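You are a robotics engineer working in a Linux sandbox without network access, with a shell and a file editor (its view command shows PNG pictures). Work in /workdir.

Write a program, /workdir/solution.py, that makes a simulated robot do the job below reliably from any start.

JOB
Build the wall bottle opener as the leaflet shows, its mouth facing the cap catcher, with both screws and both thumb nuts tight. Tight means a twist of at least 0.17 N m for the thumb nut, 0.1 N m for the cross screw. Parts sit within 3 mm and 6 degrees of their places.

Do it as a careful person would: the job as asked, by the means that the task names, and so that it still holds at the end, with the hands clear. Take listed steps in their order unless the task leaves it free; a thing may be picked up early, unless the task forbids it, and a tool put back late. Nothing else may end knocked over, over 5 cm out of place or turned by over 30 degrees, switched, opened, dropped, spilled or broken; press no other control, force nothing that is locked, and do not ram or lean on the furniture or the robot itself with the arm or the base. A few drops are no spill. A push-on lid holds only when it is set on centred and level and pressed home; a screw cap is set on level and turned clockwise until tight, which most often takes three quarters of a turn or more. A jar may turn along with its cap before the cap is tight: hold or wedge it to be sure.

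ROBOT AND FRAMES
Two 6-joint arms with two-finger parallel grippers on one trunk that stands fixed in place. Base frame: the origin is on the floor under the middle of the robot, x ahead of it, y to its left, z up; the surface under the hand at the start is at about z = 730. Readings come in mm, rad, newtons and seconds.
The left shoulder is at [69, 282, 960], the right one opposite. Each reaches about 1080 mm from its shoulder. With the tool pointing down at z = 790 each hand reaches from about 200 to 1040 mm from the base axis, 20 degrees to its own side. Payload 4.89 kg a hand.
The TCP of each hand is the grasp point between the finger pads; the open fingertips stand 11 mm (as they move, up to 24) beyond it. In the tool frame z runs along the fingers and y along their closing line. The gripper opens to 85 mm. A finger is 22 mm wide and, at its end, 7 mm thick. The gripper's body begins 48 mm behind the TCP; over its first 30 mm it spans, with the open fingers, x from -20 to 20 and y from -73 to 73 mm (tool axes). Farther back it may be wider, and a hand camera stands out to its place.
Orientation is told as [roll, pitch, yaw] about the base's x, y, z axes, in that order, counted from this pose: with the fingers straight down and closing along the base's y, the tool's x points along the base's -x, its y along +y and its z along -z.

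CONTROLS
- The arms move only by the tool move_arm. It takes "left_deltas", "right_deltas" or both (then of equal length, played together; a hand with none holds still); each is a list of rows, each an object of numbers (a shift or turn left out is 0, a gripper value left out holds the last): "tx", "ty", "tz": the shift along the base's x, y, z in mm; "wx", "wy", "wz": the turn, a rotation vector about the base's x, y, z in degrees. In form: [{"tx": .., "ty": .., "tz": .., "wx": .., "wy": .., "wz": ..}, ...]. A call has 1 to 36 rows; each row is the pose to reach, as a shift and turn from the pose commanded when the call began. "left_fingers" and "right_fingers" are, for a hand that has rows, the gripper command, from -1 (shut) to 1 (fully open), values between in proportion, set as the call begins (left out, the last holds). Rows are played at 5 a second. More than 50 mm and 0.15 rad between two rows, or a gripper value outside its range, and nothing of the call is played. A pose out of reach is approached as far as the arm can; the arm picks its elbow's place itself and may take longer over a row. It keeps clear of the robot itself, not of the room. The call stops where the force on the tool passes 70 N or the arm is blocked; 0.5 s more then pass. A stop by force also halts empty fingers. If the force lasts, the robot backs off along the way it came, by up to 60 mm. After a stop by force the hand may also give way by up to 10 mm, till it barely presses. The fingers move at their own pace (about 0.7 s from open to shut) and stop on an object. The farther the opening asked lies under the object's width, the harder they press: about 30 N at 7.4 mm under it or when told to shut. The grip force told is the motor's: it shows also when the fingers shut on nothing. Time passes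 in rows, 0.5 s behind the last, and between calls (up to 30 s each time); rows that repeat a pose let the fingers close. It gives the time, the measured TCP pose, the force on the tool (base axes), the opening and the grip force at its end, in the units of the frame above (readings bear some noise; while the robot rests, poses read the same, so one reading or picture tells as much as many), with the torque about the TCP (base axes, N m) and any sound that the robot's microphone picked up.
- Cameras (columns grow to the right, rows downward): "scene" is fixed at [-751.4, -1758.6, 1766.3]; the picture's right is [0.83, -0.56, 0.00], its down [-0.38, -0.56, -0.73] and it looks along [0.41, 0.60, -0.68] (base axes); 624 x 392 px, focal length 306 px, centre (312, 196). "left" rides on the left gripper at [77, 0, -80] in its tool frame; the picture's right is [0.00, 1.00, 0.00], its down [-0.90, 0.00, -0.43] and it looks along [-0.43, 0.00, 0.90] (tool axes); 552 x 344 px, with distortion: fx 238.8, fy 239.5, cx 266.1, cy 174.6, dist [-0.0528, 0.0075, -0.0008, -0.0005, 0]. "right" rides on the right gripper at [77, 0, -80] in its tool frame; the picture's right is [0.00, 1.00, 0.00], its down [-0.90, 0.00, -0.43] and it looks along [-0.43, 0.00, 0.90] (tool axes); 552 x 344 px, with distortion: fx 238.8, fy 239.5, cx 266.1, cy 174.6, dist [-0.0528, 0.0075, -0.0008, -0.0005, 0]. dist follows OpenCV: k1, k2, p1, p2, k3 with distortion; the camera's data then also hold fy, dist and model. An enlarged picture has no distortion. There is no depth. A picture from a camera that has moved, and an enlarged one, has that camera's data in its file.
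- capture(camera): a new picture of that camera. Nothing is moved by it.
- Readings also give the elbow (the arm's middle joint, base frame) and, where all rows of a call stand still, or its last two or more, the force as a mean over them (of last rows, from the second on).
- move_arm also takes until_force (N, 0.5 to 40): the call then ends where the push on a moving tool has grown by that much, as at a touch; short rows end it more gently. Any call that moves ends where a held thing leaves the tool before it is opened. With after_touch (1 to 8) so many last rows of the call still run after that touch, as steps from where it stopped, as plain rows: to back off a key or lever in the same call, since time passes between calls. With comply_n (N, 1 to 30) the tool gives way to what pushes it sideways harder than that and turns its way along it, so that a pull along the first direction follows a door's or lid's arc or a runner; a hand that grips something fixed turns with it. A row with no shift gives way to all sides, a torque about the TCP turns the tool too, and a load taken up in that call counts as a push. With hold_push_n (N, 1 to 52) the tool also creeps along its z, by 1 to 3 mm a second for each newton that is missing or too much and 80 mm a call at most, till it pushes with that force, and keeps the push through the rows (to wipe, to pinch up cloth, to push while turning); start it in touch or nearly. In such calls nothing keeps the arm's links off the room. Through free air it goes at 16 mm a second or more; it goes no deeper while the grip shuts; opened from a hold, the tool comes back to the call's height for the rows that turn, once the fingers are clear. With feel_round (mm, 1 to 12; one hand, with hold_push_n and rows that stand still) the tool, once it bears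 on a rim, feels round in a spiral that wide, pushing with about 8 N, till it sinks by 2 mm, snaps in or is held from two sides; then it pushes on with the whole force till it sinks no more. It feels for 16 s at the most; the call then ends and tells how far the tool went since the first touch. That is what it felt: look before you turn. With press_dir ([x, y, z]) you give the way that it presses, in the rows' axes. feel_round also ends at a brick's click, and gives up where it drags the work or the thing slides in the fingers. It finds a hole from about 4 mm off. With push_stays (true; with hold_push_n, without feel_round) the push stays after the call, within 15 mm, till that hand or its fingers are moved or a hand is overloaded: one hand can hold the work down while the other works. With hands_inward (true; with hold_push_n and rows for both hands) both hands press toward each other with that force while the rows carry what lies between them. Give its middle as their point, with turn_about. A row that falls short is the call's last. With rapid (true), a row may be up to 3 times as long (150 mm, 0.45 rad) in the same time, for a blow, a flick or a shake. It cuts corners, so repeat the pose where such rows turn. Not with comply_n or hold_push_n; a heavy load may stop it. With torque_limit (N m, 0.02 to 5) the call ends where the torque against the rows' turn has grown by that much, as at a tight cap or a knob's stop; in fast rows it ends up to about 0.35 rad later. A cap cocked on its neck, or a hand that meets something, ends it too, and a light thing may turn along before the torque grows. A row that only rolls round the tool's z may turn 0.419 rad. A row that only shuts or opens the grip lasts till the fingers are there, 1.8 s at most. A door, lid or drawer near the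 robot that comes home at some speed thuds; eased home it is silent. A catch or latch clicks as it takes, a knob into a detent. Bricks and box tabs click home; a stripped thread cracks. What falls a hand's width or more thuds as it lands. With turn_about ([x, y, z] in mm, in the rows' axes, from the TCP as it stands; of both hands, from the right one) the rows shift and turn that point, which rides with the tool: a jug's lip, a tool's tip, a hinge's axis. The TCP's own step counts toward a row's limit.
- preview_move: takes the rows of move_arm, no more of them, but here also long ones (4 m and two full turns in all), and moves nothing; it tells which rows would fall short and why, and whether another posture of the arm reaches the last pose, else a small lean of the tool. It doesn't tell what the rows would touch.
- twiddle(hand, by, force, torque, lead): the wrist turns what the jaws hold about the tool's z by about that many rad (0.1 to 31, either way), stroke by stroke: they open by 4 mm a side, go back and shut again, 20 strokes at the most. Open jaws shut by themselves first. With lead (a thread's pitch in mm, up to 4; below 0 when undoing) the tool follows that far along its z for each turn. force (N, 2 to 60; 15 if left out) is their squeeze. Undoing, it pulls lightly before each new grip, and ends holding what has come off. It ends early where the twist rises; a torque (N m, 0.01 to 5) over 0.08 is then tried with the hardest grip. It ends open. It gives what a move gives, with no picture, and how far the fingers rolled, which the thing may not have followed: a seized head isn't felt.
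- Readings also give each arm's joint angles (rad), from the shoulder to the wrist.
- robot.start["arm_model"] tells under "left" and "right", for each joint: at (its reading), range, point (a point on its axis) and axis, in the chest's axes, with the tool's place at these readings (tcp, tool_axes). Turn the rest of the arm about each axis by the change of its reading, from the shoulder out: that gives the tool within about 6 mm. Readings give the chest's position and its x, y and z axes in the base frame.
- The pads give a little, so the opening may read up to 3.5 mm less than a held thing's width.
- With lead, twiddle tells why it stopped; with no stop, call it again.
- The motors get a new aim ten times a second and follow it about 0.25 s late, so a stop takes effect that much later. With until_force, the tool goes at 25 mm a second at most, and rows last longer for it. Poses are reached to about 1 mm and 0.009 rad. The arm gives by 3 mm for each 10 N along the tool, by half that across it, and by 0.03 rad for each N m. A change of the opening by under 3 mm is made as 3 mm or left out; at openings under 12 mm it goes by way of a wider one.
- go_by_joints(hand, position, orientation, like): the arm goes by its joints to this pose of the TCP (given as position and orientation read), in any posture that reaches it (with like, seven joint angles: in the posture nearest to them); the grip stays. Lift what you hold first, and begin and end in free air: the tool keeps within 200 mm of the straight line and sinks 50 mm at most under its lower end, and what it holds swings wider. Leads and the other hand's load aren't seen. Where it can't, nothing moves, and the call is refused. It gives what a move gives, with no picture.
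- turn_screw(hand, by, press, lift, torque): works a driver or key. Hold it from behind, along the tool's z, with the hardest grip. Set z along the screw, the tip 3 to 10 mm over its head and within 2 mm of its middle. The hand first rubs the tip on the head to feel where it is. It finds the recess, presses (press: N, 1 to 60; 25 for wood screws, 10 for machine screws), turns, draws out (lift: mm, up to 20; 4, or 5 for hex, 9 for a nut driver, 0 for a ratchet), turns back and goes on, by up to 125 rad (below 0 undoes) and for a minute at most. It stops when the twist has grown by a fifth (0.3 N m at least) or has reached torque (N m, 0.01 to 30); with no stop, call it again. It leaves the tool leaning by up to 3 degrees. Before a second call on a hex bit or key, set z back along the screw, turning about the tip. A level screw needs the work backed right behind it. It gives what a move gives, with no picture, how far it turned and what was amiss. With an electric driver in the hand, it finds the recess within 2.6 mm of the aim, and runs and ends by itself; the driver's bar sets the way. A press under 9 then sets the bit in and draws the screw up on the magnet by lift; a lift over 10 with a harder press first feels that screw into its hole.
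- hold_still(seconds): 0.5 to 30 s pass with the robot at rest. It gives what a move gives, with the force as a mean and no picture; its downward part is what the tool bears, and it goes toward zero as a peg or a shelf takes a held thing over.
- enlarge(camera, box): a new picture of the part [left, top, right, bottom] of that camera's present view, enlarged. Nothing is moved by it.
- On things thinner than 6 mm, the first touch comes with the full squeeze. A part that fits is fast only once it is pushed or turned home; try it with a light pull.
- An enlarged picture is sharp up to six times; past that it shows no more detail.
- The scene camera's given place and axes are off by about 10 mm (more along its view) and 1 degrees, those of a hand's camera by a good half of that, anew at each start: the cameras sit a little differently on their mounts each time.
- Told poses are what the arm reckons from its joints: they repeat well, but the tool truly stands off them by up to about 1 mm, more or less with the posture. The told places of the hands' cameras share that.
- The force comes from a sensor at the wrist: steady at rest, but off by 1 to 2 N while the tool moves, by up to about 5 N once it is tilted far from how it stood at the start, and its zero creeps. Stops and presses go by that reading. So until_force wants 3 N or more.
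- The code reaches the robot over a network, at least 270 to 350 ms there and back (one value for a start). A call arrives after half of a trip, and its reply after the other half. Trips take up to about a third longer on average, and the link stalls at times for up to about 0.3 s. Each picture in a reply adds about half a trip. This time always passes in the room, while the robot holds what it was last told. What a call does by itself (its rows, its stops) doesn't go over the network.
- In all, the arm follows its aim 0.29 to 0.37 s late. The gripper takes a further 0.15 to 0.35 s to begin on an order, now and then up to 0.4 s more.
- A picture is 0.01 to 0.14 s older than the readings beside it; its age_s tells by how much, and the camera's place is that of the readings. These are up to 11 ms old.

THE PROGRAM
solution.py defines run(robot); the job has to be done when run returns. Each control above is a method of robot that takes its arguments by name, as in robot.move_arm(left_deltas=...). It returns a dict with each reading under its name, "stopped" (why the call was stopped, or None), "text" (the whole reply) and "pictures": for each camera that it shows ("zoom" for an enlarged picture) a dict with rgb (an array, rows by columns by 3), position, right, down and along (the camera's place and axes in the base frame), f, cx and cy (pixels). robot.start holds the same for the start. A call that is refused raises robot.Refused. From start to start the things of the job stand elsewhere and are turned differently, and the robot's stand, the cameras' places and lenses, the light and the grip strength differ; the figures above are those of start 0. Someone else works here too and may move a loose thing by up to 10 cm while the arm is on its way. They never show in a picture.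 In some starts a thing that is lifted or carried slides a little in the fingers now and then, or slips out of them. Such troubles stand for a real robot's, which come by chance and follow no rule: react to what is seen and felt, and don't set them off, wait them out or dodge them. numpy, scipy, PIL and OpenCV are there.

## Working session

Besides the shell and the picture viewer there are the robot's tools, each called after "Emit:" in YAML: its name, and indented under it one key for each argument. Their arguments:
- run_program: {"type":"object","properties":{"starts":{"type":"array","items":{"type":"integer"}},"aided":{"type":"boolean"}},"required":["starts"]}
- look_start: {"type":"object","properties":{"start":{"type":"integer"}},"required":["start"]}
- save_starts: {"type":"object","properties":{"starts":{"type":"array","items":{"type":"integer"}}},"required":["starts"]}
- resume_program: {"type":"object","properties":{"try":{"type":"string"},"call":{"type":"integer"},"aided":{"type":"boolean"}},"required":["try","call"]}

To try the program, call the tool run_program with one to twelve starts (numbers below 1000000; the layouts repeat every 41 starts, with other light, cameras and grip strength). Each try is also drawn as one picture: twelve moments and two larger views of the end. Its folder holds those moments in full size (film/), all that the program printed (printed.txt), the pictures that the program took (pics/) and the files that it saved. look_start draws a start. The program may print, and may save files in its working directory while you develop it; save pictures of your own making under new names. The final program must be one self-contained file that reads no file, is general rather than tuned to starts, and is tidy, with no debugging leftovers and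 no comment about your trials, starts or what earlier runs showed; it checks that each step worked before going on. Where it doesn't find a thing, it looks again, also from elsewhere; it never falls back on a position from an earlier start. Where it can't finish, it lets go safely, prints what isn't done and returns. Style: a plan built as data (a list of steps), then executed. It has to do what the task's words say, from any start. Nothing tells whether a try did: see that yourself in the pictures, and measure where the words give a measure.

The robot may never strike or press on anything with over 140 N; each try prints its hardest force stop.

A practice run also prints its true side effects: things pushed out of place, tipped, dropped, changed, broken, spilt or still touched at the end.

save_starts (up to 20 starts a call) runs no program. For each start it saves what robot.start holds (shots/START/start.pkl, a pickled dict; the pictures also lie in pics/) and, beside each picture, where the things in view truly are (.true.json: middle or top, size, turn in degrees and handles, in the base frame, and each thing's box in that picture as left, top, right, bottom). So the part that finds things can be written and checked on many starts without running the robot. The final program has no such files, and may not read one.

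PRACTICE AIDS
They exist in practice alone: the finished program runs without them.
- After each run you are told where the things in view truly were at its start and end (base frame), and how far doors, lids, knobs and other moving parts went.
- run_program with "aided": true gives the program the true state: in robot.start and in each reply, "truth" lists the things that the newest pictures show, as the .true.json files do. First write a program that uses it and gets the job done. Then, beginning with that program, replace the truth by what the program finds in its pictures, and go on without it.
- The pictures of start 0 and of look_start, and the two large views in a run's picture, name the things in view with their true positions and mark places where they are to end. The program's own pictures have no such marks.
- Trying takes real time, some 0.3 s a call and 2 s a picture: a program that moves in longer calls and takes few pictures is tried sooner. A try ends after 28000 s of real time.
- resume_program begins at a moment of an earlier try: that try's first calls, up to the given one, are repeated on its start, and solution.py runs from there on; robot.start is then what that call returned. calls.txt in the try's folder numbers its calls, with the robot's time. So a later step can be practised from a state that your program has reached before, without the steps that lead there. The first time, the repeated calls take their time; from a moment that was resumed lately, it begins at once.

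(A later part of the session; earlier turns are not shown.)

```bash
cd /workdir; cat > dev/mont.py <<'E'
import pickle,numpy as np
from PIL import Image, ImageDraw
for k in range(0,41,6):
    im=Image.new('RGB',(552*4,344*3))
    for i,s in enumerate(range(k,min(k+6,41))):
        d=pickle.load(open(f'shots/{s}/start.pkl','rb'))
        for j,c in enumerate(['right','left']):
            p=Image.fromarray(d['pictures'][c]['rgb']); ImageDraw.Draw(p).text((5,5),f'{s} {c}',fill=(255,255,0))
            im.paste(p,((i%2)*1104+j*552,(i//2)*344))
    im.save(f'pics/m{k}.png')
E
python dev/mont.py; python - <<'E'
import json
for s in range(41):
    things={}
    for c in ['scene','left','right']:
        for t in json.load(open(f'/workdir/shots/{s}/pics/000_{c}.true.json'))['things']:
            things[(t['name'],tuple(t['centre']))]=t
    print(s,[(t['name'][:5],t['centre'],t['tilt']) for t in things.values() if t['name'] in('thumb nut','cross screw','nut board','cast opener')])
E
```

```text
0 [('cast ', [544.0, 289.0, 746.0], 0), ('thumb', [907.0, -14.0, 737.0], 0), ('thumb', [616.0, 22.0, 737.0], 0), ('cross', [864.0, 9.0, 734.0], 74), ('cross', [758.0, 319.0, 734.0], 74)]
1 [('cast ', [501.0, 226.0, 746.0], 0), ('thumb', [822.0, -182.0, 737.0], 0), ('thumb', [881.0, 293.0, 737.0], 0), ('cross', [872.0, 174.0, 734.0], 74), ('cross', [880.0, 243.0, 734.0], 74)]
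2 [('cast ', [624.0, 103.0, 746.0], 0), ('thumb', [973.0, 172.0, 737.0], 0), ('thumb', [986.0, -33.0, 740.0], 42), ('cross', [814.0, -152.0, 734.0], 74), ('cross', [732.0, -159.0, 734.0], 74)]
3 [('cast ', [718.0, 116.0, 746.0], 0), ('thumb', [810.0, 138.0, 737.0], 0), ('thumb', [787.0, -427.0, 737.0], 0), ('cross', [621.0, 123.0, 734.0], 74), ('cross', [624.0, -156.0, 734.0], 74)]
4 [('cast ', [591.0, 27.0, 746.0], 0), ('thumb', [673.0, -55.0, 737.0], 0), ('thumb', [650.0, -237.0, 737.0], 0), ('cross', [869.0, 199.0, 734.0], 74), ('cross', [659.0, 279.0, 734.0], 74)]
5 [('cast ', [799.0, 291.0, 746.0], 0), ('thumb', [870.0, -88.0, 737.0], 0), ('thumb', [709.0, 283.0, 737.0], 0), ('cross', [829.0, 175.0, 734.0], 74), ('cross', [846.0, 106.0, 734.0], 74)]
6 [('cast ', [599.0, -4.0, 746.0], 0), ('thumb', [897.0, -270.0, 737.0], 0), ('thumb', [611.0, -207.0, 737.0], 0), ('cross', [663.0, -90.0, 734.0], 74), ('cross', [866.0, 83.0, 734.0], 74)]
7 [('cast ', [731.0, 140.0, 746.0], 0), ('thumb', [784.0, 211.0, 737.0], 0), ('thumb', [898.0, -290.0, 737.0], 0), ('cross', [664.0, 62.0, 734.0], 74), ('cross', [610.0, 126.0, 734.0], 74), ('nut b', [913.0, -30.0, 743.0], 0)]
8 [('cast ', [629.0, 145.0, 746.0], 0), ('thumb', [617.0, -259.0, 737.0], 0), ('thumb', [567.0, 19.0, 737.0], 0), ('cross', [904.0, -240.0, 734.0], 74), ('cross', [900.0, 123.0, 734.0], 74)]
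9 [('cast ', [731.0, 236.0, 746.0], 0), ('thumb', [870.0, -365.0, 749.0], 0), ('thumb', [583.0, -140.0, 737.0], 0), ('cross', [606.0, 314.0, 734.0], 74), ('cross', [875.0, -139.0, 734.0], 74), ('nut b', [863.0, -30.0, 743.0], 0)]
10 [('cast ', [728.0, 211.0, 746.0], 0), ('thumb', [691.0, 128.0, 737.0], 0), ('thumb', [775.0, -181.0, 737.0], 0), ('cross', [797.0, 227.0, 734.0], 74), ('cross', [857.0, 47.0, 734.0], 74), ('nut b', [863.0, -30.0, 743.0], 0)]
11 [('cast ', [775.0, 268.0, 746.0], 0), ('thumb', [841.0, 116.0, 737.0], 0), ('thumb', [633.0, -81.0, 737.0], 0), ('cross', [641.0, 354.0, 734.0], 74)]
12 [('cast ', [708.0, 153.0, 746.0], 0), ('thumb', [860.0, -341.0, 737.0], 0), ('thumb', [830.0, -233.0, 749.0], 0), ('cross', [756.0, -149.0, 734.0], 74), ('cross', [573.0, 196.0, 734.0], 74), ('nut b', [863.0, -30.0, 743.0], 0)]
13 [('cast ', [657.0, 178.0, 746.0], 0), ('thumb', [829.0, -183.0, 737.0], 0), ('thumb', [744.0, 201.0, 737.0], 0), ('cross', [914.0, 131.0, 734.0], 74), ('cross', [676.0, 101.0, 734.0], 74), ('nut b', [863.0, -80.0, 743.0], 0)]
14 [('cast ', [696.0, 104.0, 746.0], 0), ('thumb', [914.0, 86.0, 737.0], 0), ('thumb', [1038.0, -183.0, 737.0], 0), ('cross', [867.0, 171.0, 734.0], 74)]
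15 [('cast ', [805.0, 249.0, 746.0], 0), ('thumb', [944.0, -81.0, 737.0], 0), ('thumb', [929.0, -195.0, 737.0], 0), ('cross', [755.0, 160.0, 734.0], 74)]
16 [('cast ', [575.0, 299.0, 746.0], 0), ('thumb', [636.0, 105.0, 737.0], 0), ('thumb', [884.0, 324.0, 737.0], 0), ('cross', [938.0, -10.0, 734.0], 74)]
17 [('cast ', [1018.0, 207.0, 746.0], 0), ('thumb', [708.0, 61.0, 737.0], 0), ('thumb', [679.0, -49.0, 737.0], 0), ('cross', [857.0, 208.0, 734.0], 74), ('cross', [893.0, -227.0, 734.0], 74)]
18 [('cast ', [823.0, 228.0, 746.0], 0), ('thumb', [883.0, -295.0, 737.0], 0), ('thumb', [873.0, -244.0, 737.0], 0), ('cross', [666.0, 172.0, 734.0], 74), ('cross', [988.0, 65.0, 734.0], 74)]
19 [('cast ', [523.0, -8.0, 746.0], 0), ('thumb', [597.0, -215.0, 737.0], 0), ('thumb', [853.0, -240.0, 737.0], 0), ('cross', [817.0, 83.0, 734.0], 74), ('cross', [798.0, 154.0, 734.0], 74)]
20 [('cast ', [640.0, 100.0, 746.0], 0), ('thumb', [994.0, 177.0, 737.0], 0), ('thumb', [910.0, 84.0, 737.0], 0), ('cross', [904.0, 151.0, 734.0], 74), ('cross', [952.0, -223.0, 746.0], 74)]
21 [('cast ', [726.0, 209.0, 746.0], 0), ('thumb', [951.0, -131.0, 737.0], 0), ('thumb', [924.0, -198.0, 737.0], 0), ('cross', [848.0, 150.0, 734.0], 74), ('cross', [840.0, 215.0, 734.0], 74)]
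22 [('cast ', [788.0, 63.0, 746.0], 0), ('thumb', [940.0, -255.0, 737.0], 0), ('thumb', [838.0, -105.0, 737.0], 0), ('cross', [837.0, 206.0, 734.0], 74), ('cross', [933.0, 156.0, 734.0], 74)]
23 [('cast ', [726.0, 218.0, 746.0], 0), ('thumb', [657.0, 18.0, 737.0], 0), ('thumb', [888.0, -151.0, 737.0], 0), ('cross', [851.0, -63.0, 734.0], 74), ('cross', [882.0, 213.0, 734.0], 74)]
24 [('cast ', [726.0, 41.0, 746.0], 0), ('thumb', [835.0, -321.0, 737.0], 0), ('thumb', [843.0, 52.0, 737.0], 0), ('cross', [801.0, 23.0, 734.0], 74), ('cross', [827.0, -124.0, 734.0], 74), ('nut b', [863.0, -30.0, 743.0], 0)]
25 [('cast ', [662.0, 48.0, 746.0], 0), ('thumb', [819.0, -111.0, 737.0], 0), ('thumb', [872.0, -124.0, 737.0], 0), ('cross', [835.0, 57.0, 734.0], 74), ('cross', [847.0, -3.0, 734.0], 74)]
26 [('cast ', [610.0, 323.0, 746.0], 0), ('thumb', [879.0, -102.0, 740.0], 41), ('thumb', [801.0, 307.0, 737.0], 0), ('cross', [836.0, -13.0, 734.0], 74), ('cross', [821.0, 62.0, 734.0], 74)]
27 [('cast ', [517.0, -42.0, 746.0], 0), ('thumb', [574.0, 47.0, 737.0], 0), ('thumb', [809.0, -252.0, 737.0], 0)]
28 [('cast ', [750.0, 345.0, 746.0], 0), ('thumb', [861.0, 312.0, 737.0], 0), ('thumb', [827.0, 18.0, 737.0], 0), ('cross', [910.0, -57.0, 746.0], 74), ('cross', [903.0, 352.0, 734.0], 74)]
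29 [('cast ', [638.0, 299.0, 746.0], 0), ('thumb', [1024.0, -223.0, 737.0], 0), ('thumb', [779.0, 167.0, 737.0], 0), ('cross', [836.0, -183.0, 734.0], 74)]
30 [('cast ', [536.0, 273.0, 746.0], 0), ('thumb', [898.0, -99.0, 740.0], 33), ('thumb', [800.0, -235.0, 737.0], 0), ('cross', [787.0, 362.0, 734.0], 74), ('cross', [943.0, 303.0, 734.0], 74)]
31 [('cast ', [519.0, 101.0, 746.0], 0), ('thumb', [823.0, -306.0, 737.0], 0), ('thumb', [965.0, -198.0, 737.0], 0), ('cross', [807.0, 306.0, 734.0], 74), ('cross', [781.0, 253.0, 734.0], 74)]
32 [('cast ', [534.0, 146.0, 746.0], 0), ('thumb', [854.0, -165.0, 740.0], 42), ('thumb', [843.0, -234.0, 737.0], 0), ('cross', [760.0, 126.0, 734.0], 74)]
33 [('cast ', [773.0, 303.0, 746.0], 0), ('thumb', [810.0, 92.0, 737.0], 0), ('thumb', [977.0, -177.0, 737.0], 0), ('cross', [953.0, 160.0, 734.0], 74), ('cross', [857.0, 338.0, 734.0], 74), ('nut b', [845.0, 68.0, 743.0], 0)]
34 [('cast ', [600.0, 354.0, 746.0], 0), ('thumb', [785.0, -174.0, 737.0], 180), ('thumb', [794.0, -95.0, 737.0], 0), ('cross', [729.0, 276.0, 734.0], 74), ('cross', [618.0, 147.0, 734.0], 74), ('nut b', [863.0, 70.0, 743.0], 0)]
35 [('cast ', [724.0, 248.0, 746.0], 0), ('thumb', [843.0, 255.0, 737.0], 0), ('thumb', [930.0, -266.0, 737.0], 0), ('cross', [827.0, -136.0, 734.0], 74), ('cross', [852.0, 208.0, 734.0], 74), ('nut b', [863.0, -30.0, 743.0], 0)]
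36 [('cast ', [584.0, -113.0, 746.0], 0), ('thumb', [616.0, 59.0, 737.0], 0), ('thumb', [848.0, -226.0, 737.0], 0), ('cross', [909.0, 125.0, 734.0], 74), ('cross', [669.0, 165.0, 734.0], 74), ('nut b', [863.0, -130.0, 743.0], 0)]
37 [('cast ', [515.0, 50.0, 746.0], 0), ('thumb', [845.0, -122.0, 737.0], 0), ('thumb', [917.0, -37.0, 742.0], 90), ('cross', [740.0, 171.0, 734.0], 74), ('cross', [812.0, -71.0, 734.0], 74)]
38 [('cast ', [636.0, -53.0, 746.0], 0), ('thumb', [871.0, -97.0, 737.0], 0), ('thumb', [1030.0, -217.0, 737.0], 0), ('cross', [862.0, 231.0, 734.0], 74)]
39 [('cast ', [593.0, 207.0, 746.0], 0), ('thumb', [690.0, -74.0, 737.0], 0), ('thumb', [887.0, -167.0, 737.0], 0), ('cross', [684.0, 81.0, 734.0], 74), ('cross', [676.0, 117.0, 734.0], 74)]
40 [('cast ', [668.0, 28.0, 746.0], 0), ('thumb', [951.0, 40.0, 737.0], 0), ('thumb', [674.0, -146.0, 737.0], 0), ('cross', [714.0, 124.0, 734.0], 74)]
```

View /workdir/pics/m0.png

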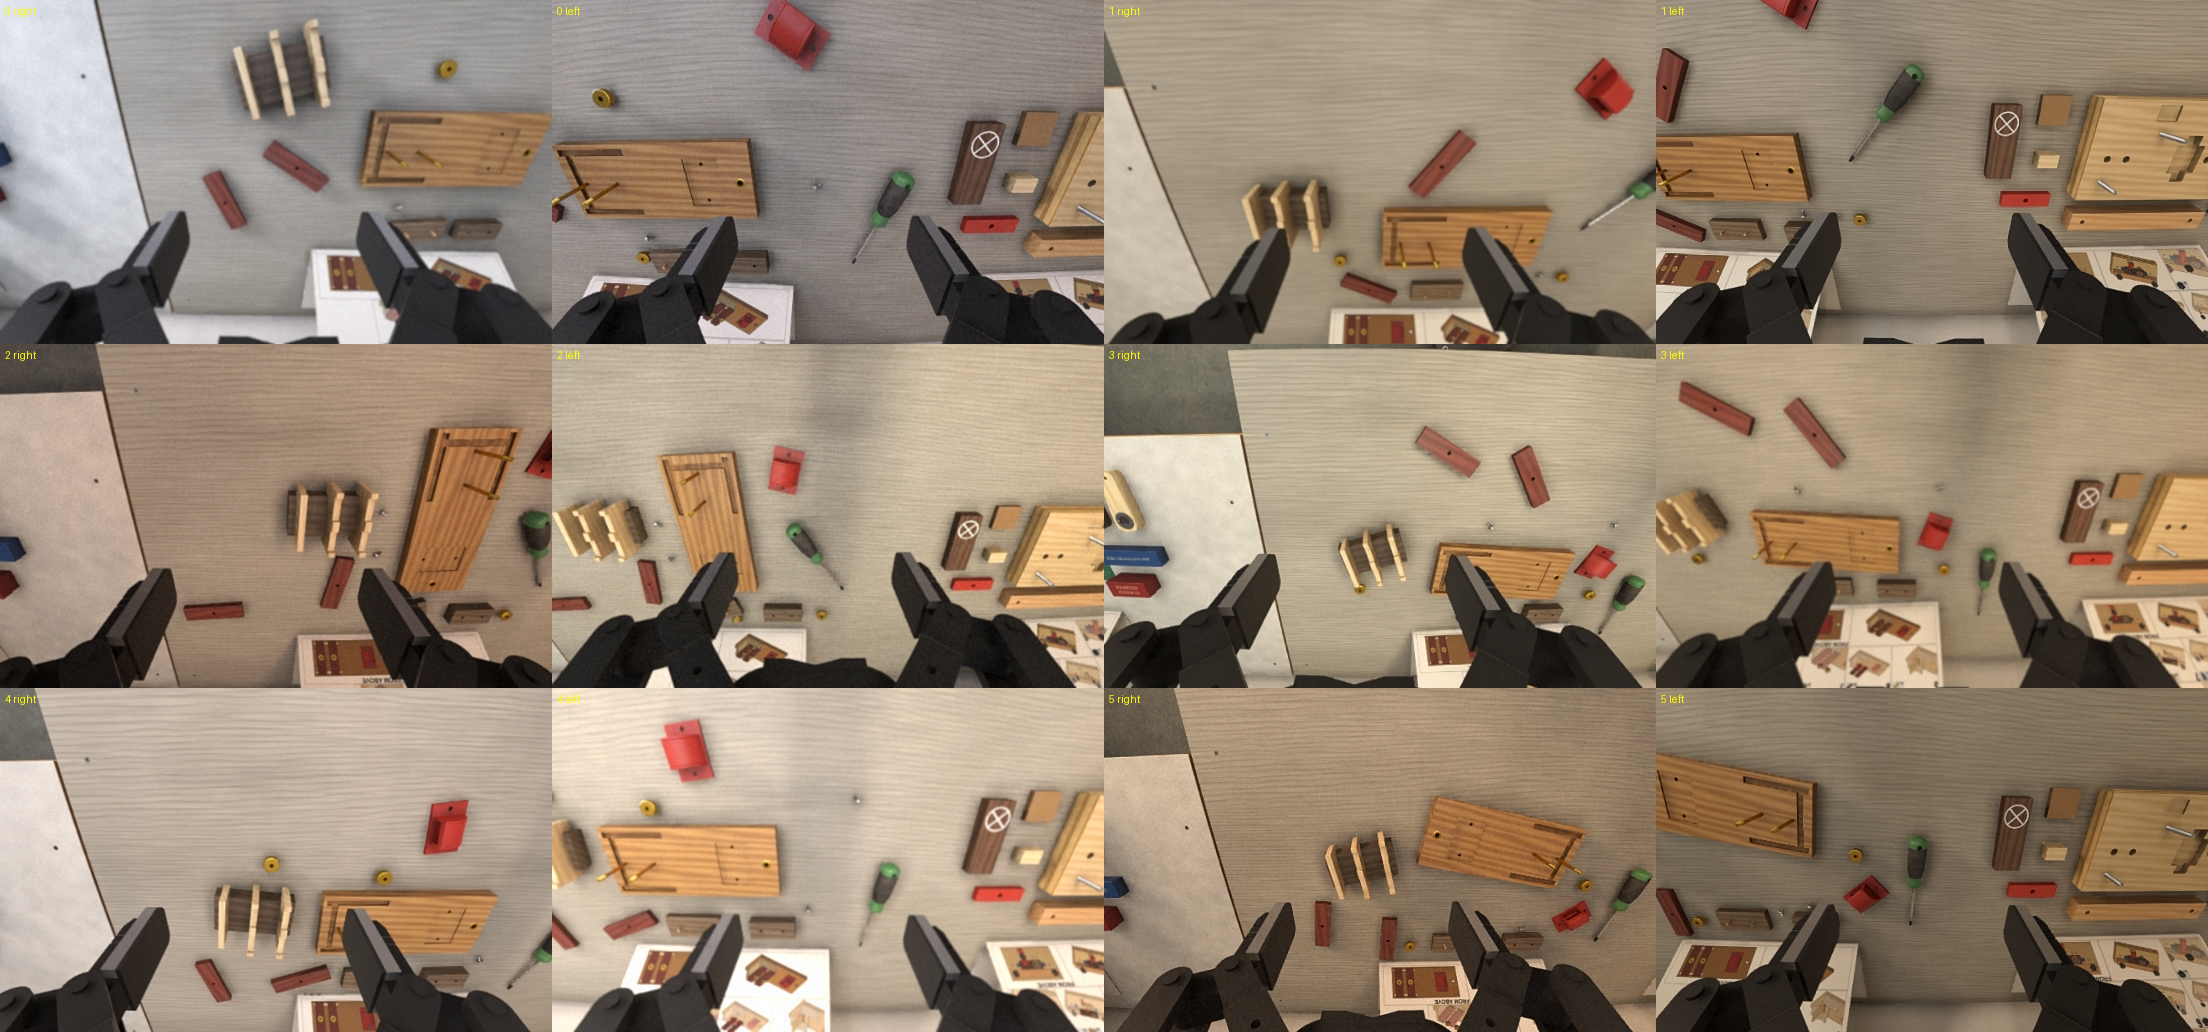

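```bash
cd /workdir; cat > dev/base.py <<'E'
import numpy as np, cv2, pickle
from scipy.spatial.transform import Rotation as Rot
from PIL import Image
R0=np.diag([-1.,1.,-1.])
def ori(roll=0,pitch=0,yaw=0):
    return Rot.from_euler('xyz',[roll,pitch,yaw],degrees=True).as_matrix()@R0
class Arm:
    def __init__(s,robot,hand):
        s.r=robot; s.h=hand; s.last=robot.start; s.sync()
    def meas(s):
        return np.array(s.last[s.h+'_position'],float), Rot.from_euler('xyz',s.last[s.h+'_orientation']).as_matrix()@R0
    def sync(s):
        s.p,s.R=s.meas()
    def go(s,p=None,R=None,step=45,astep=8,fingers=None,hold=1,**kw):
        p=s.p if p is None else np.array(p,float); R=s.R if R is None else R
        d=p-s.p; w=Rot.from_matrix(R@s.R.T).as_rotvec(degrees=True)
        n=max(1,int(np.ceil(max(np.linalg.norm(d)/step,np.linalg.norm(w)/astep))))
        rows=[dict(zip(('tx','ty','tz','wx','wy','wz'),map(float,np.r_[d,w]*min(1,(i+1)/n)))) for i in range(min(36,n+hold))]
        a={s.h+'_deltas':rows}
        if fingers is not None: a[s.h+'_fingers']=fingers
        s.last=s.r.move_arm(**a,**kw)
        s.p,s.R=p,R
        m,Rm=s.meas()
        print(s.h,'t',s.last['time'],'cmd',p.round(1),'meas',m,'rerr',Rot.from_matrix(Rm@R.T).as_rotvec(degrees=True).round(2),'F',s.last[s.h+'_wrist_force'],'open',s.last[s.h+'_opening'],'stop',s.last['stopped'],list(s.last.get('pictures',{})))
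        if s.last['stopped']: print(s.last['text']); s.sync()
        return s.last
def save(name,pic):
    Image.fromarray(pic['rgb']).save(name+'.png'); pickle.dump(pic,open(name+'.pkl','wb'))
E
cat dev/base.py > solution.py; cat >> solution.py <<'E'
def run(robot):
    L=Arm(robot,'left'); Rr=Arm(robot,'right')
    print([a for a in dir(robot) if not a.startswith('_')])
    Rr.go([600,-400,1050])
    r=L.go([800,70,1000],ori(0,-45,0))
    print(r['text'])
    r=robot.capture(camera='left'); print(r.keys(), r['text']); save('leaf0',r['pictures']['left'])
    for i,b in enumerate([[120,40,420,230],[120,40,270,135],[270,40,420,135],[120,130,270,225],[270,130,420,225]]):
        r=robot.enlarge(camera='left',box=b); save(f'leafz{i}',r['pictures']['zoom'])
        print(r.keys(), r['text'],{k:(v if k!='rgb' else v.shape) for k,v in r['pictures']['zoom'].items()})
    L.go([744,70,950],ori(0,0,0))
    L.go([744,70,950],ori(0,25,0))
    r=robot.capture(camera='left'); save('board0',r['pictures']['left'])
    for i,b in enumerate([[120,40,420,230],[120,80,270,255],[270,80,420,255]]):
        r=robot.enlarge(camera='left',box=b); save(f'boardz{i}',r['pictures']['zoom'])
        print({k:(v if k!='rgb' else v.shape) for k,v in r['pictures']['zoom'].items()})
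E
```

```text
(no output)
```

Emit:
run_program:
  starts: [0]
  aided: true

```text
start 0: the program ran to its end; ended at 16 s after 14 calls; force stops 0; side effects: none; picture: runs/005_start0/film.png
truly, at the start (base frame, mm): oak backboard middle [744.0, 70.0, 771.0], turned -90.0 degrees; notched catcher side middle [615.0, -180.0, 766.0], turned -75.0 degrees; notched catcher side middle [627.0, -227.0, 766.0], turned -75.0 degrees; catcher bottom middle [640.0, -273.0, 762.0], turned -75.0 degrees; front slat middle [779.0, -195.0, 736.0], turned -35.0 degrees; front slat middle [849.0, -324.0, 736.0], turned -69.0 degrees; cast opener middle [544.0, 289.0, 746.0], turned 145.0 degrees; thumb nut middle [907.0, -14.0, 737.0], turned 29.0 degrees; thumb nut middle [616.0, 22.0, 737.0], turned 97.0 degrees; cross screw middle [864.0, 9.0, 734.0], turned 88.0 degrees; cross screw middle [758.0, 319.0, 734.0], turned 104.0 degrees; panel rack middle [627.0, -227.0, 743.0], turned -75.0 degrees; cross screwdriver middle [827.0, 419.0, 745.0], turned -20.0 degrees; opener blank middle [718.0, 558.0, 741.0], turned 0.0 degrees; screw block middle [913.0, 180.0, 741.0], turned -90.0 degrees; backing square middle [663.0, 640.0, 736.0], turned -90.0 degrees
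truly, at the end (base frame, mm): oak backboard middle [744.0, 70.0, 771.0], turned -90.0 degrees; notched catcher side middle [615.0, -180.0, 766.0], turned -75.0 degrees; notched catcher side middle [627.0, -227.0, 766.0], turned -75.0 degrees; catcher bottom middle [640.0, -273.0, 762.0], turned -75.0 degrees; front slat middle [779.0, -195.0, 736.0], turned -35.0 degrees; front slat middle [849.0, -324.0, 736.0], turned -69.0 degrees; cast opener middle [544.0, 289.0, 746.0], turned 145.0 degrees; thumb nut middle [907.0, -14.0, 737.0], turned 29.0 degrees; thumb nut middle [616.0, 22.0, 737.0], turned 97.0 degrees; cross screw middle [864.0, 9.0, 734.0], turned 88.0 degrees; cross screw middle [758.0, 319.0, 734.0], turned 104.0 degrees; nut board middle [916.0, 58.0, 743.0], turned -86.0 degrees; screw block middle [913.0, 180.0, 741.0], turned -90.0 degrees; wall opener leaflet middle [1072.0, 55.0, 863.0], turned -92.0 degrees; panel rack middle [627.0, -227.0, 743.0], turned -75.0 degrees; cross screwdriver middle [827.0, 419.0, 745.0], turned -20.0 degrees
ay([ 2.2e-03,  1.0e+00, -5.0e-04]), 'down': array([ 3.332e-01, -2.000e-04,  9.429e-01]), 'along': array([ 0.9429, -0.0023, -0.3332]), 'f': 834.9, 'cx': 532.8, 'cy': 484.7, 'age_s': 0.042, 'rgb': (347, 552, 3)}
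dict_keys(['stopped', 'text', '3.48 times; it has an f, cx and cy of its own', 'truth', 'pictures']) 3.48 times; it has an f, cx and cy of its own {'position': array([ 688. ,   69.8, 1002.1]), 'right': array([ 2.3e-03,  1.0e+00, -4.0e-04]), 'down': array([ 3.332e-01, -3.000e-04,  9.429e-01]), 'along': array([ 0.9429, -0.0023, -0.3332]), 'f': 830.3, 'cx': -8.8, 'cy': 483.9, 'age_s': 0.019, 'rgb': (347, 552, 3)}
dict_keys(['stopped', 'text', '3.59 times; it has an f, cx and cy of its own', 'truth', 'pictures']) 3.59 times; it has an f, cx and cy of its own {'position': array([ 688. ,   69.8, 1002.1]), 'right': array([ 2.3e-03,  1.0e+00, -5.0e-04]), 'down': array([ 3.332e-01, -2.000e-04,  9.429e-01]), 'along': array([ 0.9429, -0.0023, -0.3332]), 'f': 856.2, 'cx': 536.4, 'cy': 162.2, 'age_s': 0.024, 'rgb': (347, 552, 3)}
dict_keys(['stopped', 'text', '3.57 times; it has an f, cx and cy of its own', 'truth', 'pictures']) 3.57 times; it has an f, cx and cy of its own {'position': array([ 688. ,   69.8, 1002.1]), 'right': array([ 2.3e-03,  1.0e+00, -5.0e-04]), 'down': array([ 3.332e-01, -3.000e-04,  9.429e-01]), 'along': array([ 0.9429, -0.0023, -0.3332]), 'f': 853.0, 'cx': -13.0, 'cy': 162.3, 'age_s': 0.021, 'rgb': (347, 552, 3)}
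left t 11.0 cmd [744.  70. 950.] meas [744.3  69.8 950.4] rerr [-0.11  0.    0.  ] F [0.8, -0.7, 0.2] open 85.1 stop None []
left t 13.0 cmd [744.  70. 950.] meas [744.1  70.1 950.6] rerr [-0.   -0.19 -0.11] F [-1.5, -1.5, 1.9] open 85.1 stop None []
{'position': array([ 706.9,   69.7, 1055.2]), 'right': array([2.9e-03, 1.0e+00, 8.0e-04]), 'down': array([ 0.9999, -0.0029,  0.0105]), 'along': array([ 1.060e-02,  7.000e-04, -9.999e-01]), 'f': 422.3, 'cx': 268.0, 'cy': 246.1, 'age_s': 0.041, 'rgb': (347, 552, 3)}
{'position': array([ 706.9,   69.7, 1055.2]), 'right': array([2.9e-03, 1.0e+00, 8.0e-04]), 'down': array([ 0.9999, -0.0029,  0.0106]), 'along': array([ 1.060e-02,  8.000e-04, -9.999e-01]), 'f': 462.5, 'cx': 417.3, 'cy': 187.1, 'age_s': 0.031, 'rgb': (347, 552, 3)}
{'position': array([ 706.9,   69.7, 1055.2]), 'right': array([2.9e-03, 1.0e+00, 8.0e-04]), 'down': array([ 0.9999, -0.0029,  0.0106]), 'along': array([ 1.060e-02,  7.000e-04, -9.999e-01]), 'f': 460.8, 'cx': 119.1, 'cy': 187.2, 'age_s': 0.032, 'rgb': (347, 552, 3)}
```

```bash
cd /workdir; ls -R runs/005_start0; head -c 5000 runs/005_start0/printed.txt; cat runs/005_start0/calls.txt | cut -c1-300; python - <<'E'
from PIL import Image
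d='/workdir/runs/005_start0/'
im=Image.new('RGB',(1104,347*3))
for i,n in enumerate(['leaf0','leafz0','leafz1','leafz2','leafz3','leafz4']):
    im.paste(Image.open(d+n+'.png'),((i%2)*552,(i//2)*347))
im.rotate(180).save('/workdir/pics/a.png')
im=Image.new('RGB',(1104,347*2))
for i,n in enumerate(['board0','boardz0','boardz1','boardz2']):
    im.paste(Image.open(d+n+'.png'),((i%2)*552,(i//2)*347))
im.save('/workdir/pics/b.png')
E
```

```text
runs/005_start0:
board0.pkl
board0.png
boardz0.pkl
boardz0.png
boardz1.pkl
boardz1.png
boardz2.pkl
boardz2.png
calls.txt
film
film.png
leaf0.pkl
leaf0.png
leafz0.pkl
leafz0.png
leafz1.pkl
leafz1.png
leafz2.pkl
leafz2.png
leafz3.pkl
leafz3.png
leafz4.pkl
leafz4.png
pics
printed.txt
solution.py

runs/005_start0/film:
00_0s.png
01_0s.png
02_6s.png
03_6s.png
04_6s.png
05_6s.png
06_11s.png
07_11s.png
08_11s.png
09_11s.png
10_16s.png
11_16s.png

runs/005_start0/pics:
000_left.json
000_left.png
000_right.json
000_right.png
000_scene.json
000_scene.png
003_left.json
003_left.png
004_zoom.json
004_zoom.png
006_zoom.json
006_zoom.png
007_zoom.json
007_zoom.png
008_zoom.json
008_zoom.png
009_zoom.json
009_zoom.png
013_left.json
013_left.png
014_zoom.json
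014_zoom.png
015_zoom.json
015_zoom.png
016_zoom.json
016_zoom.png
['Refused', 'start']
right t 1.9 cmd [ 600. -400. 1050.] meas [ 599.6 -400.1 1049.7] rerr [ 0.11 -0.    0.  ] F [0.2, 0.4, -0.2] open 85.1 stop None []
left t 4.5 cmd [ 800.   70. 1000.] meas [ 799.7   69.5 1000.3] rerr [ 0.    0.02 -0.11] F [3.1, 1.6, -1.6] open 85.1 stop None []
time: 4.5
left_position: [799.7, 69.5, 1000.3]
left_orientation: [0.0, -0.785, -0.002]
left_wrist_force: [3.1, 1.6, -1.6]
left_wrist_torque: [-0.16, 0.18, -0.21]
left_opening: 85.1
left_gripper_force: 0.0
left_joint angles: [0.351, 0.618, 0.0, 1.499, 2.871, 1.815, 0.251]
left_elbow: [288.9, 328.9, 1305.9]
right_position: [599.6, -400.0, 1049.9]
right_orientation: [0.002, -0.002, -0.002]
right_wrist_force: [0.0, 0.1, 0.1]
right_wrist_torque: [-0.03, 0.02, -0.02]
right_opening: 85.1
right_gripper_force: 0.1
right_joint angles: [-0.215, 0.098, 0.0, 1.709, 1.806, 1.569, -0.215]
right_elbow: [102.1, -422.1, 1383.0]
left joints allow a turn about the tool's z of: [3.316, -2.793]
chest position: [0.1, -0.1, 960.1]
chest axes: [[1.0, -0.0001, 0.0], [0.0001, 1.0, 0.0], [0.0, 0.0, 1.0]]
dict_keys(['stopped', 'text', 'taken', 'truth', 'pictures']) taken
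dict_keys(['stopped', 'text', '1.77 times; it has an f, cx and cy of its own', 'truth', 'pictures']) 1.77 times; it has an f, cx and cy of its own {'position': array([ 688. ,   69.8, 1002.1]), 'right': array([ 2.3e-03,  1.0e+00, -5.0e-04]), 'down': array([ 3.331e-01, -2.000e-04,  9.429e-01]), 'along': array([ 0.9429, -0.0023, -0.3331]), 'f': 422.3, 'cx': 268.0, 'cy': 246.1, 'age_s': 0.024, 'rgb': (347, 552, 3)}
dict_keys(['stopped', 'text', '3.50 times; it has an f, cx and cy of its own', 'truth', 'pictures']) 3.50 times; it has an f, cx and cy of its own {'position': array([ 688. ,   69.8, 1002.1]), 'right': array([ 2.2e-03,  1.0e+00, -5.0e-04]), 'down': array([ 3.332e-01, -2.000e-04,  9.429e-01]), 'along': array([ 0.9429, -0.0023, -0.3332]), 'f': 834.9, 'cx': 532.8, 'cy': 484.7, 'age_s': 0.042, 'rgb': (347, 552, 3)}
dict_keys(['stopped', 'text', '3.48 times; it has an f, cx and cy of its own', 'truth', 'pictures']) 3.48 times; it has an f, cx and cy of its own {'position': array([ 688. ,   69.8, 1002.1]), 'right': array([ 2.3e-03,  1.0e+00, -4.0e-04]), 'down': array([ 3.332e-01, -3.000e-04,  9.429e-01]), 'along': array([ 0.9429, -0.0023, -0.3332]), 'f': 830.3, 'cx': -8.8, 'cy': 483.9, 'age_s': 0.019, 'rgb': (347, 552, 3)}
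dict_keys(['stopped', 'text', '3.59 times; it has an f, cx and cy of its own', 'truth', 'pictures']) 3.59 times; it has an f, cx and cy of its own {'position': array([ 688. ,   69.8, 1002.1]), 'right': array([ 2.3e-03,  1.0e+00, -5.0e-04]), 'down': array([ 3.332e-01, -2.000e-04,  9.429e-01]), 'along': array([ 0.9429, -0.0023, -0.3332]), 'f': 856.2, 'cx': 536.4, 'cy': 162.2, 'age_s': 0.024, 'rgb': (347, 552, 3)}
dict_keys(['stopped', 'text', '3.57 times; it has an f, cx and cy of its own', 'truth', 'pictures']) 3.57 times; it has an f, cx and cy of its own {'position': array([ 688. ,   69.8, 1002.1]), 'right': array([ 2.3e-03,  1.0e+00, -5.0e-04]), 'down': array([ 3.332e-01, -3.000e-04,  9.429e-01]), 'along': array([ 0.9429, -0.0023, -0.3332]), 'f': 853.0, 'cx': -13.0, 'cy': 162.3, 'age_s': 0.021, 'rgb': (347, 552, 3)}
left t 11.0 cmd [744.  70. 950.] meas [744.3  69.8 950.4] rerr [-0.11  0.    0.  ] F [0.8, -0.7, 0.2] open 85.1 stop None []
left t 13.0 cmd [744.  70. 950.] meas [744.1  70.1 950.6] rerr [-0.   -0.19 -0.11] F [-1.5, -1.5, 1.9] open 85.1 stop None []
{'position': array([ 706.9,   69.7, 1055.2]), 'right': array([2.9e-03, 1.0e+00, 8.0e-04]), 'down': array([ 0.9999, -0.0029,  0.0105]), 'along': array([ 1.060e-02,  7.000e-04, -9.999e-01]), 'f': 422.3, 'cx': 268.0, 'cy': 246.1, 'age_s': 0.041, 'rgb': (347, 552, 3)}
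{'position': array([ 706.9,   69.7, 1055.2]), 'right': array([2.9e-03, 1.0e+00, 8.0e-04]), 'down': array([ 0.9999, -0.0029,  0.0106]), 'along': array([ 1.060e-02,  8.000e-04, -9.999e-01]), 'f': 462.5, 'cx': 417.3, 'cy': 187.1, 'age_s': 0.031, 'rgb': (347, 552, 3)}
{'position': array([ 706.9,   69.7, 1055.2]), 'right': array([2.9e-03, 1.0e+00, 8.0e-04]), 'down': array([ 0.9999, -0.0029,  0.0106]), 'along': array([ 1.060e-02,  7.000e-04, -9.999e-01]), 'f': 460.8, 'cx': 119.1, 'cy': 187.2, 'age_s': 0.032, 'rgb': (347, 552, 3)}
1 1.9 s move_arm
2 4.5 s move_arm
3 4.9 s capture
4 5.5 s enlarge
5 6.2 s enlarge
6 6.8 s enlarge
7 7.5 s enlarge
8 8.2 s enlarge
9 11.0 s move_arm
10 13.0 s move_arm
11 13.3 s capture
12 14.0 s enlarge
13 14.7 s enlarge
14 15.4 s enlarge
```

View /workdir/pics/a.png

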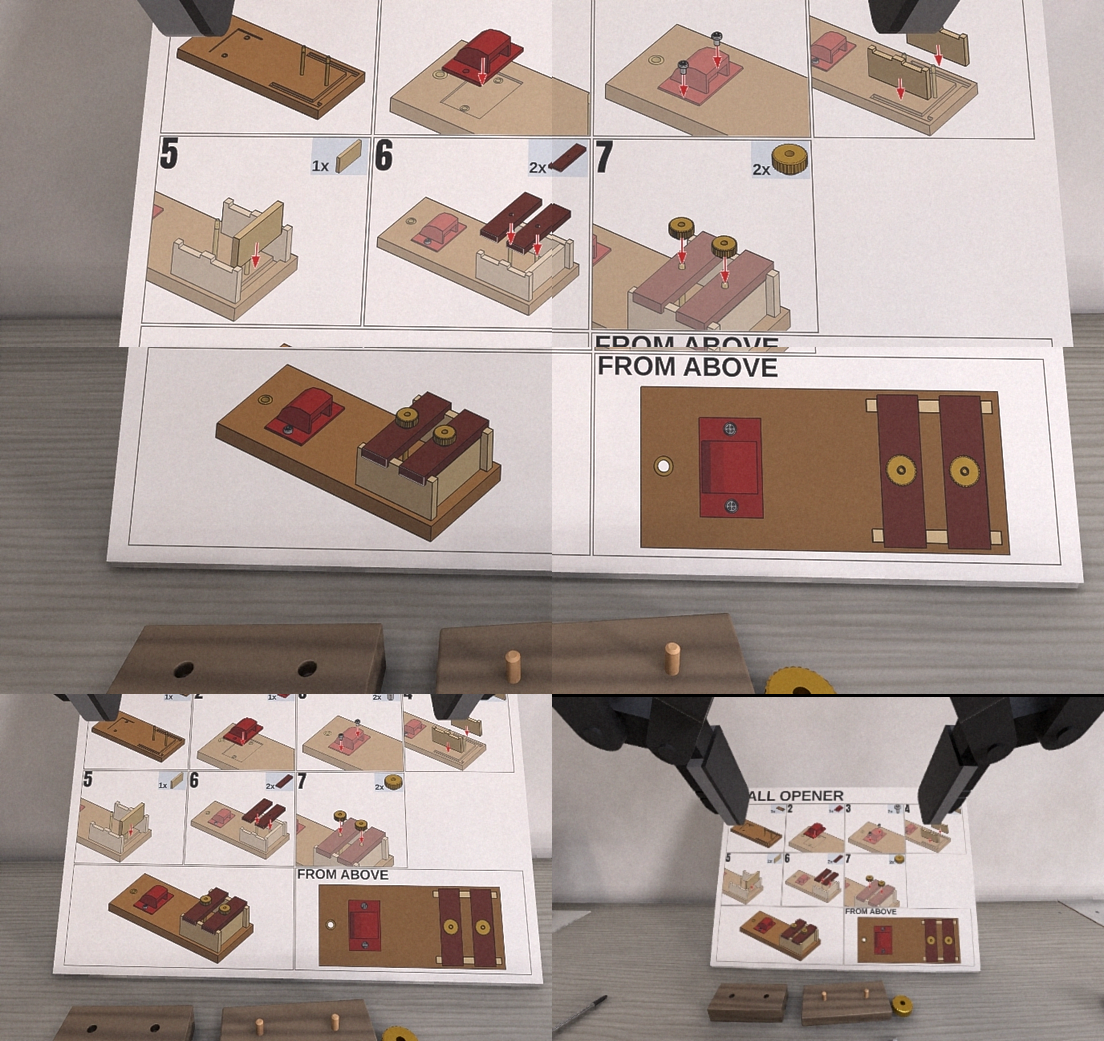

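View /workdir/pics/b.png

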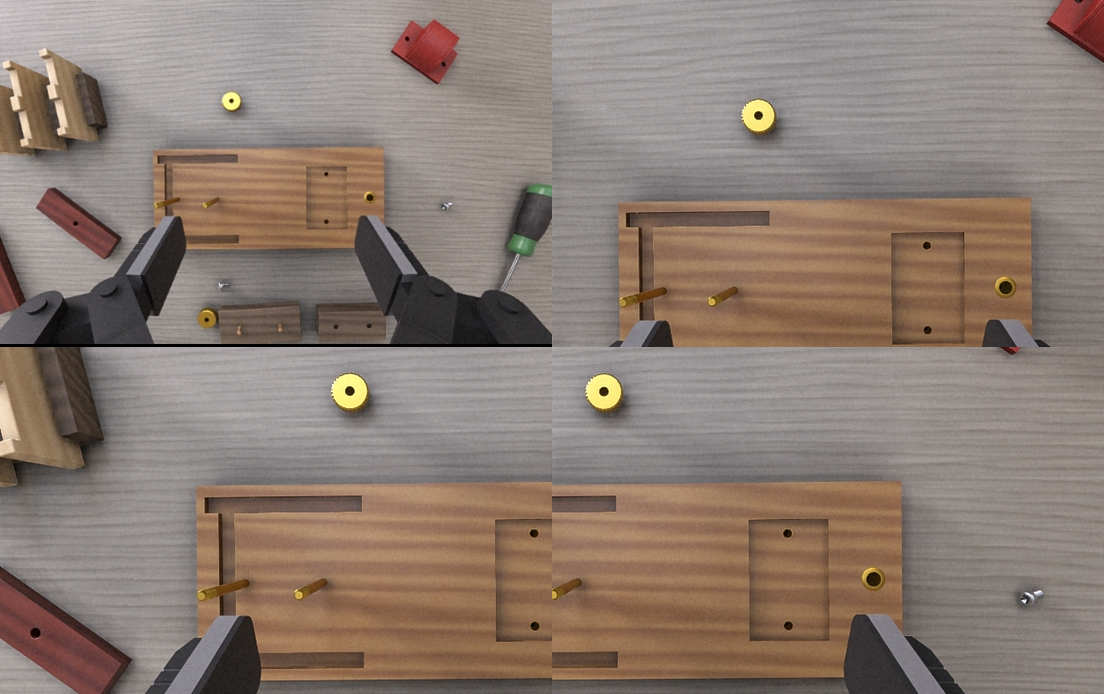

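View /workdir/runs/005_start0/film.png

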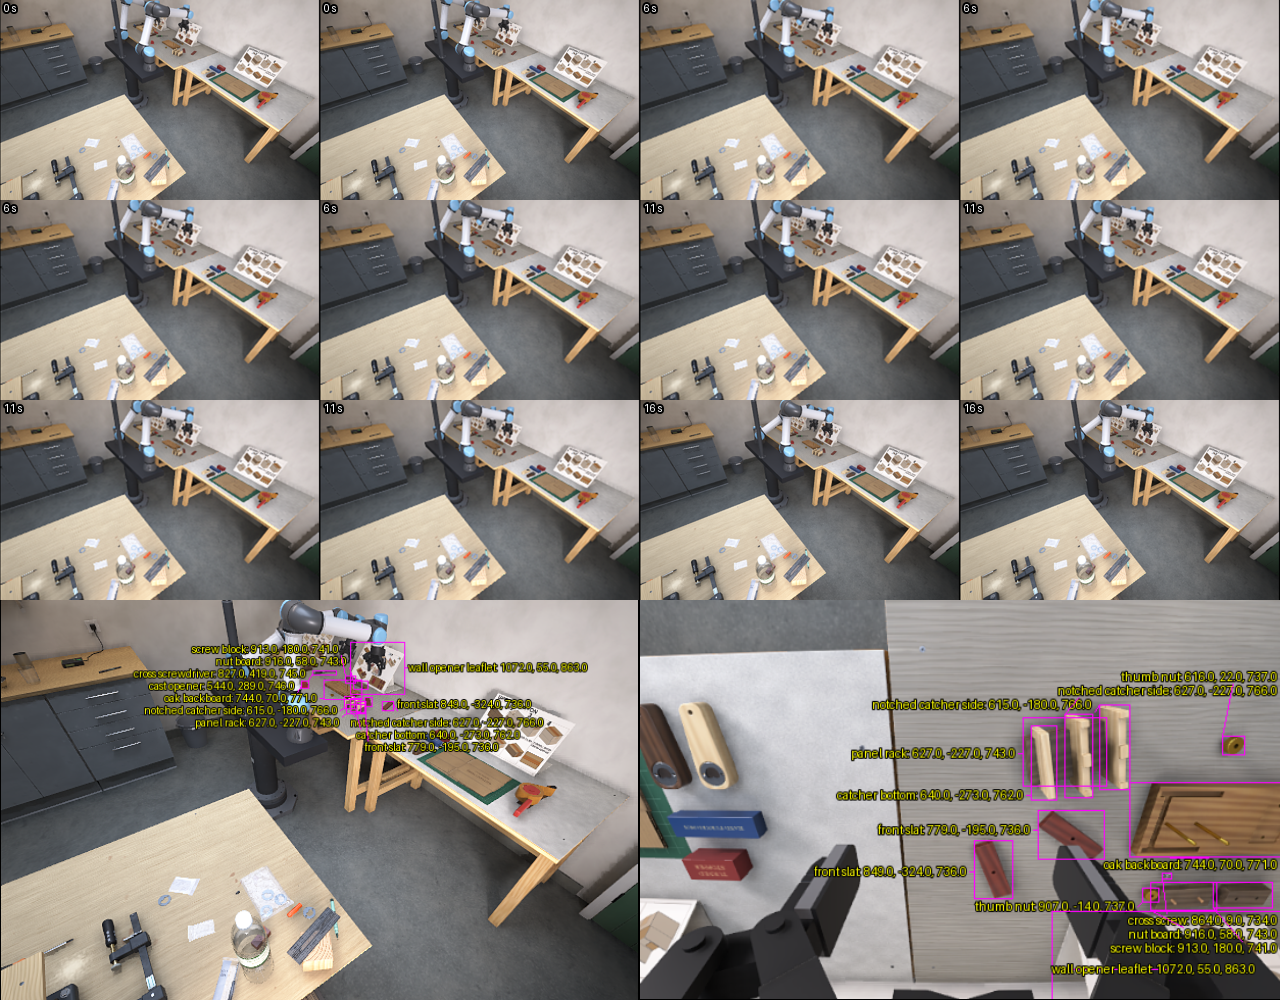

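```bash
cd /workdir; cat >> dev/base.py <<'E'
CAM_T=np.array([77.,0,-80]); CAM_A=np.array([-0.4303,0,0.9027])
def view_pose(target,dist,tilt,yaw):
    """camera axis tilted by tilt deg from straight down (forward), at heading yaw"""
    R=ori(0,25.5-tilt,yaw)
    cam=np.array(target,float)-dist*(R@CAM_A)
    return cam-R@CAM_T,R
def zoom(robot,hand,name,z,c=(266,165)):
    w,h=552/z/2,344/z/2
    r=robot.enlarge(camera=hand,box=[int(c[0]-w),int(c[1]-h),int(c[0]+w),int(c[1]+h)])
    save(name,r['pictures']['zoom']); return r
E
sed -i "s/^        print(s.h,'t'/        if VERB: print(s.h,'t'/; s/^R0=/VERB=False\nR0=/" dev/base.py
cat dev/base.py > solution.py; cat >> solution.py <<'E'
def run(robot):
    L=Arm(robot,'left'); Rr=Arm(robot,'right')
    Rr.go([600,-400,1050])
    L.go([800,70,1040],ori(0,-50,0))
    zoom(robot,'left','l0',4,(200,175)); zoom(robot,'left','l1',4,(300,175))
    L.go([744,70,1000],ori(0,0,0))
    def v(A,name,t,d,tilt,yaw,z):
        p,R=view_pose(t,d,tilt,yaw)
        A.go([A.p[0],A.p[1],max(A.p[2],930)]); A.go([p[0],p[1],max(p[2],930)],R); A.go(p,R,hold=3); zoom(robot,A.h,name,z)
    v(L,'b0',[744,135,750],220,0,0,2)
    v(L,'b1',[744,-20,750],240,0,0,2)
    v(L,'b2',[744,-20,780],260,50,0,3)
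    v(L,'o0',[544,289,745],200,0,55,3)
    v(L,'o1',[544,289,745],230,50,-35,3.5)
    v(L,'o2',[544,289,745],230,50,55,3.5)
    v(L,'s0',[758,319,734],150,0,0,6)
    v(L,'s1',[758,319,734],170,45,10,6)
    v(L,'s2',[758,319,734],170,45,-80,6)
    v(L,'d0',[827,419,745],220,0,70,1.6)
    v(L,'d1',[910,388,740],170,0,70,6)
    v(L,'n0',[616,22,740],170,0,0,6)
    v(L,'n1',[616,22,740],190,50,0,6)
    v(L,'k0',[913,180,750],190,0,0,3)
    L.go([L.p[0],L.p[1],1000]); L.go([600,400,1000],ori())
    v(Rr,'p0',[627,-227,780],220,0,15,2)
    v(Rr,'p1',[615,-180,770],240,50,-75,3)
    v(Rr,'p2',[640,-273,770],240,50,105,3)
    v(Rr,'p3',[627,-227,770],260,50,15,2.5)
    v(Rr,'t0',[779,-195,740],200,0,-35,2.5)
    v(Rr,'t1',[849,-324,740],200,55,-69,3)
E
cat > dev/tile.py <<'E'
import sys
from PIL import Image, ImageDraw
def tile(d,names,out='/workdir/pics/a.png',cols=3,rot=False):
    rows=(len(names)+cols-1)//cols
    im=Image.new('RGB',(552*cols,347*rows))
    for i,n in enumerate(names):
        p=Image.open(f'{d}/{n}.png').convert('RGB')
        if rot: p=p.rotate(180)
        ImageDraw.Draw(p).text((4,4),n,fill=(255,255,0))
        im.paste(p,((i%cols)*552,(i//cols)*347))
    im.save(out)
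if __name__=='__main__':
    tile(sys.argv[1],sys.argv[4:],'/workdir/pics/'+sys.argv[2]+'.png',int(sys.argv[3].rstrip('r')),sys.argv[3].endswith('r'))
E
```

```text
(no output)
```

Emit:
run_program:
  starts: [0]

```text
start 0: the program ran to its end; ended at 169 s after 87 calls; force stops 0; side effects: none; picture: runs/006_start0/film.png
truly, at the start (base frame, mm): oak backboard middle [744.0, 70.0, 771.0], turned -90.0 degrees; notched catcher side middle [615.0, -180.0, 766.0], turned -75.0 degrees; notched catcher side middle [627.0, -227.0, 766.0], turned -75.0 degrees; catcher bottom middle [640.0, -273.0, 762.0], turned -75.0 degrees; front slat middle [779.0, -195.0, 736.0], turned -35.0 degrees; front slat middle [849.0, -324.0, 736.0], turned -69.0 degrees; cast opener middle [544.0, 289.0, 746.0], turned 145.0 degrees; thumb nut middle [907.0, -14.0, 737.0], turned 29.0 degrees; thumb nut middle [616.0, 22.0, 737.0], turned 97.0 degrees; cross screw middle [864.0, 9.0, 734.0], turned 88.0 degrees; cross screw middle [758.0, 319.0, 734.0], turned 104.0 degrees; panel rack middle [627.0, -227.0, 743.0], turned -75.0 degrees; cross screwdriver middle [827.0, 419.0, 745.0], turned -20.0 degrees; opener blank middle [718.0, 558.0, 741.0], turned 0.0 degrees; screw block middle [913.0, 180.0, 741.0], turned -90.0 degrees; backing square middle [663.0, 640.0, 736.0], turned -90.0 degrees
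truly, at the end (base frame, mm): oak backboard middle [744.0, 70.0, 771.0], turned -90.0 degrees; notched catcher side middle [615.0, -180.0, 766.0], turned -75.0 degrees; notched catcher side middle [627.0, -227.0, 766.0], turned -75.0 degrees; catcher bottom middle [640.0, -273.0, 762.0], turned -75.0 degrees; front slat middle [779.0, -195.0, 736.0], turned -35.0 degrees; front slat middle [849.0, -324.0, 736.0], turned -69.0 degrees; cast opener middle [544.0, 289.0, 746.0], turned 145.0 degrees; thumb nut middle [907.0, -14.0, 737.0], turned 29.0 degrees; thumb nut middle [616.0, 22.0, 737.0], turned 97.0 degrees; cross screw middle [864.0, 9.0, 734.0], turned 88.0 degrees; cross screw middle [758.0, 319.0, 734.0], turned 104.0 degrees; panel rack middle [627.0, -227.0, 743.0], turned -75.0 degrees; backing square middle [663.0, 640.0, 736.0], turned -90.0 degrees; opener blank middle [718.0, 558.0, 741.0], turned 0.0 degrees; heel block middle [748.0, 640.0, 743.0], turned -90.0 degrees; nut board middle [916.0, 58.0, 743.0], turned -86.0 degrees
```

```bash
cd /workdir; d=$(ls -d runs/* | tail -1); cat $d/printed.txt | head -30; python dev/tile.py $d a 3r l0 l1 b2 o0 o1 o2 s0 s1 s2 d0 d1 k0;  python dev/tile.py $d b 3r b0 b1 n0 n1 p0 p1 p2 p3 t0 t1
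```

```text
(no output)
```

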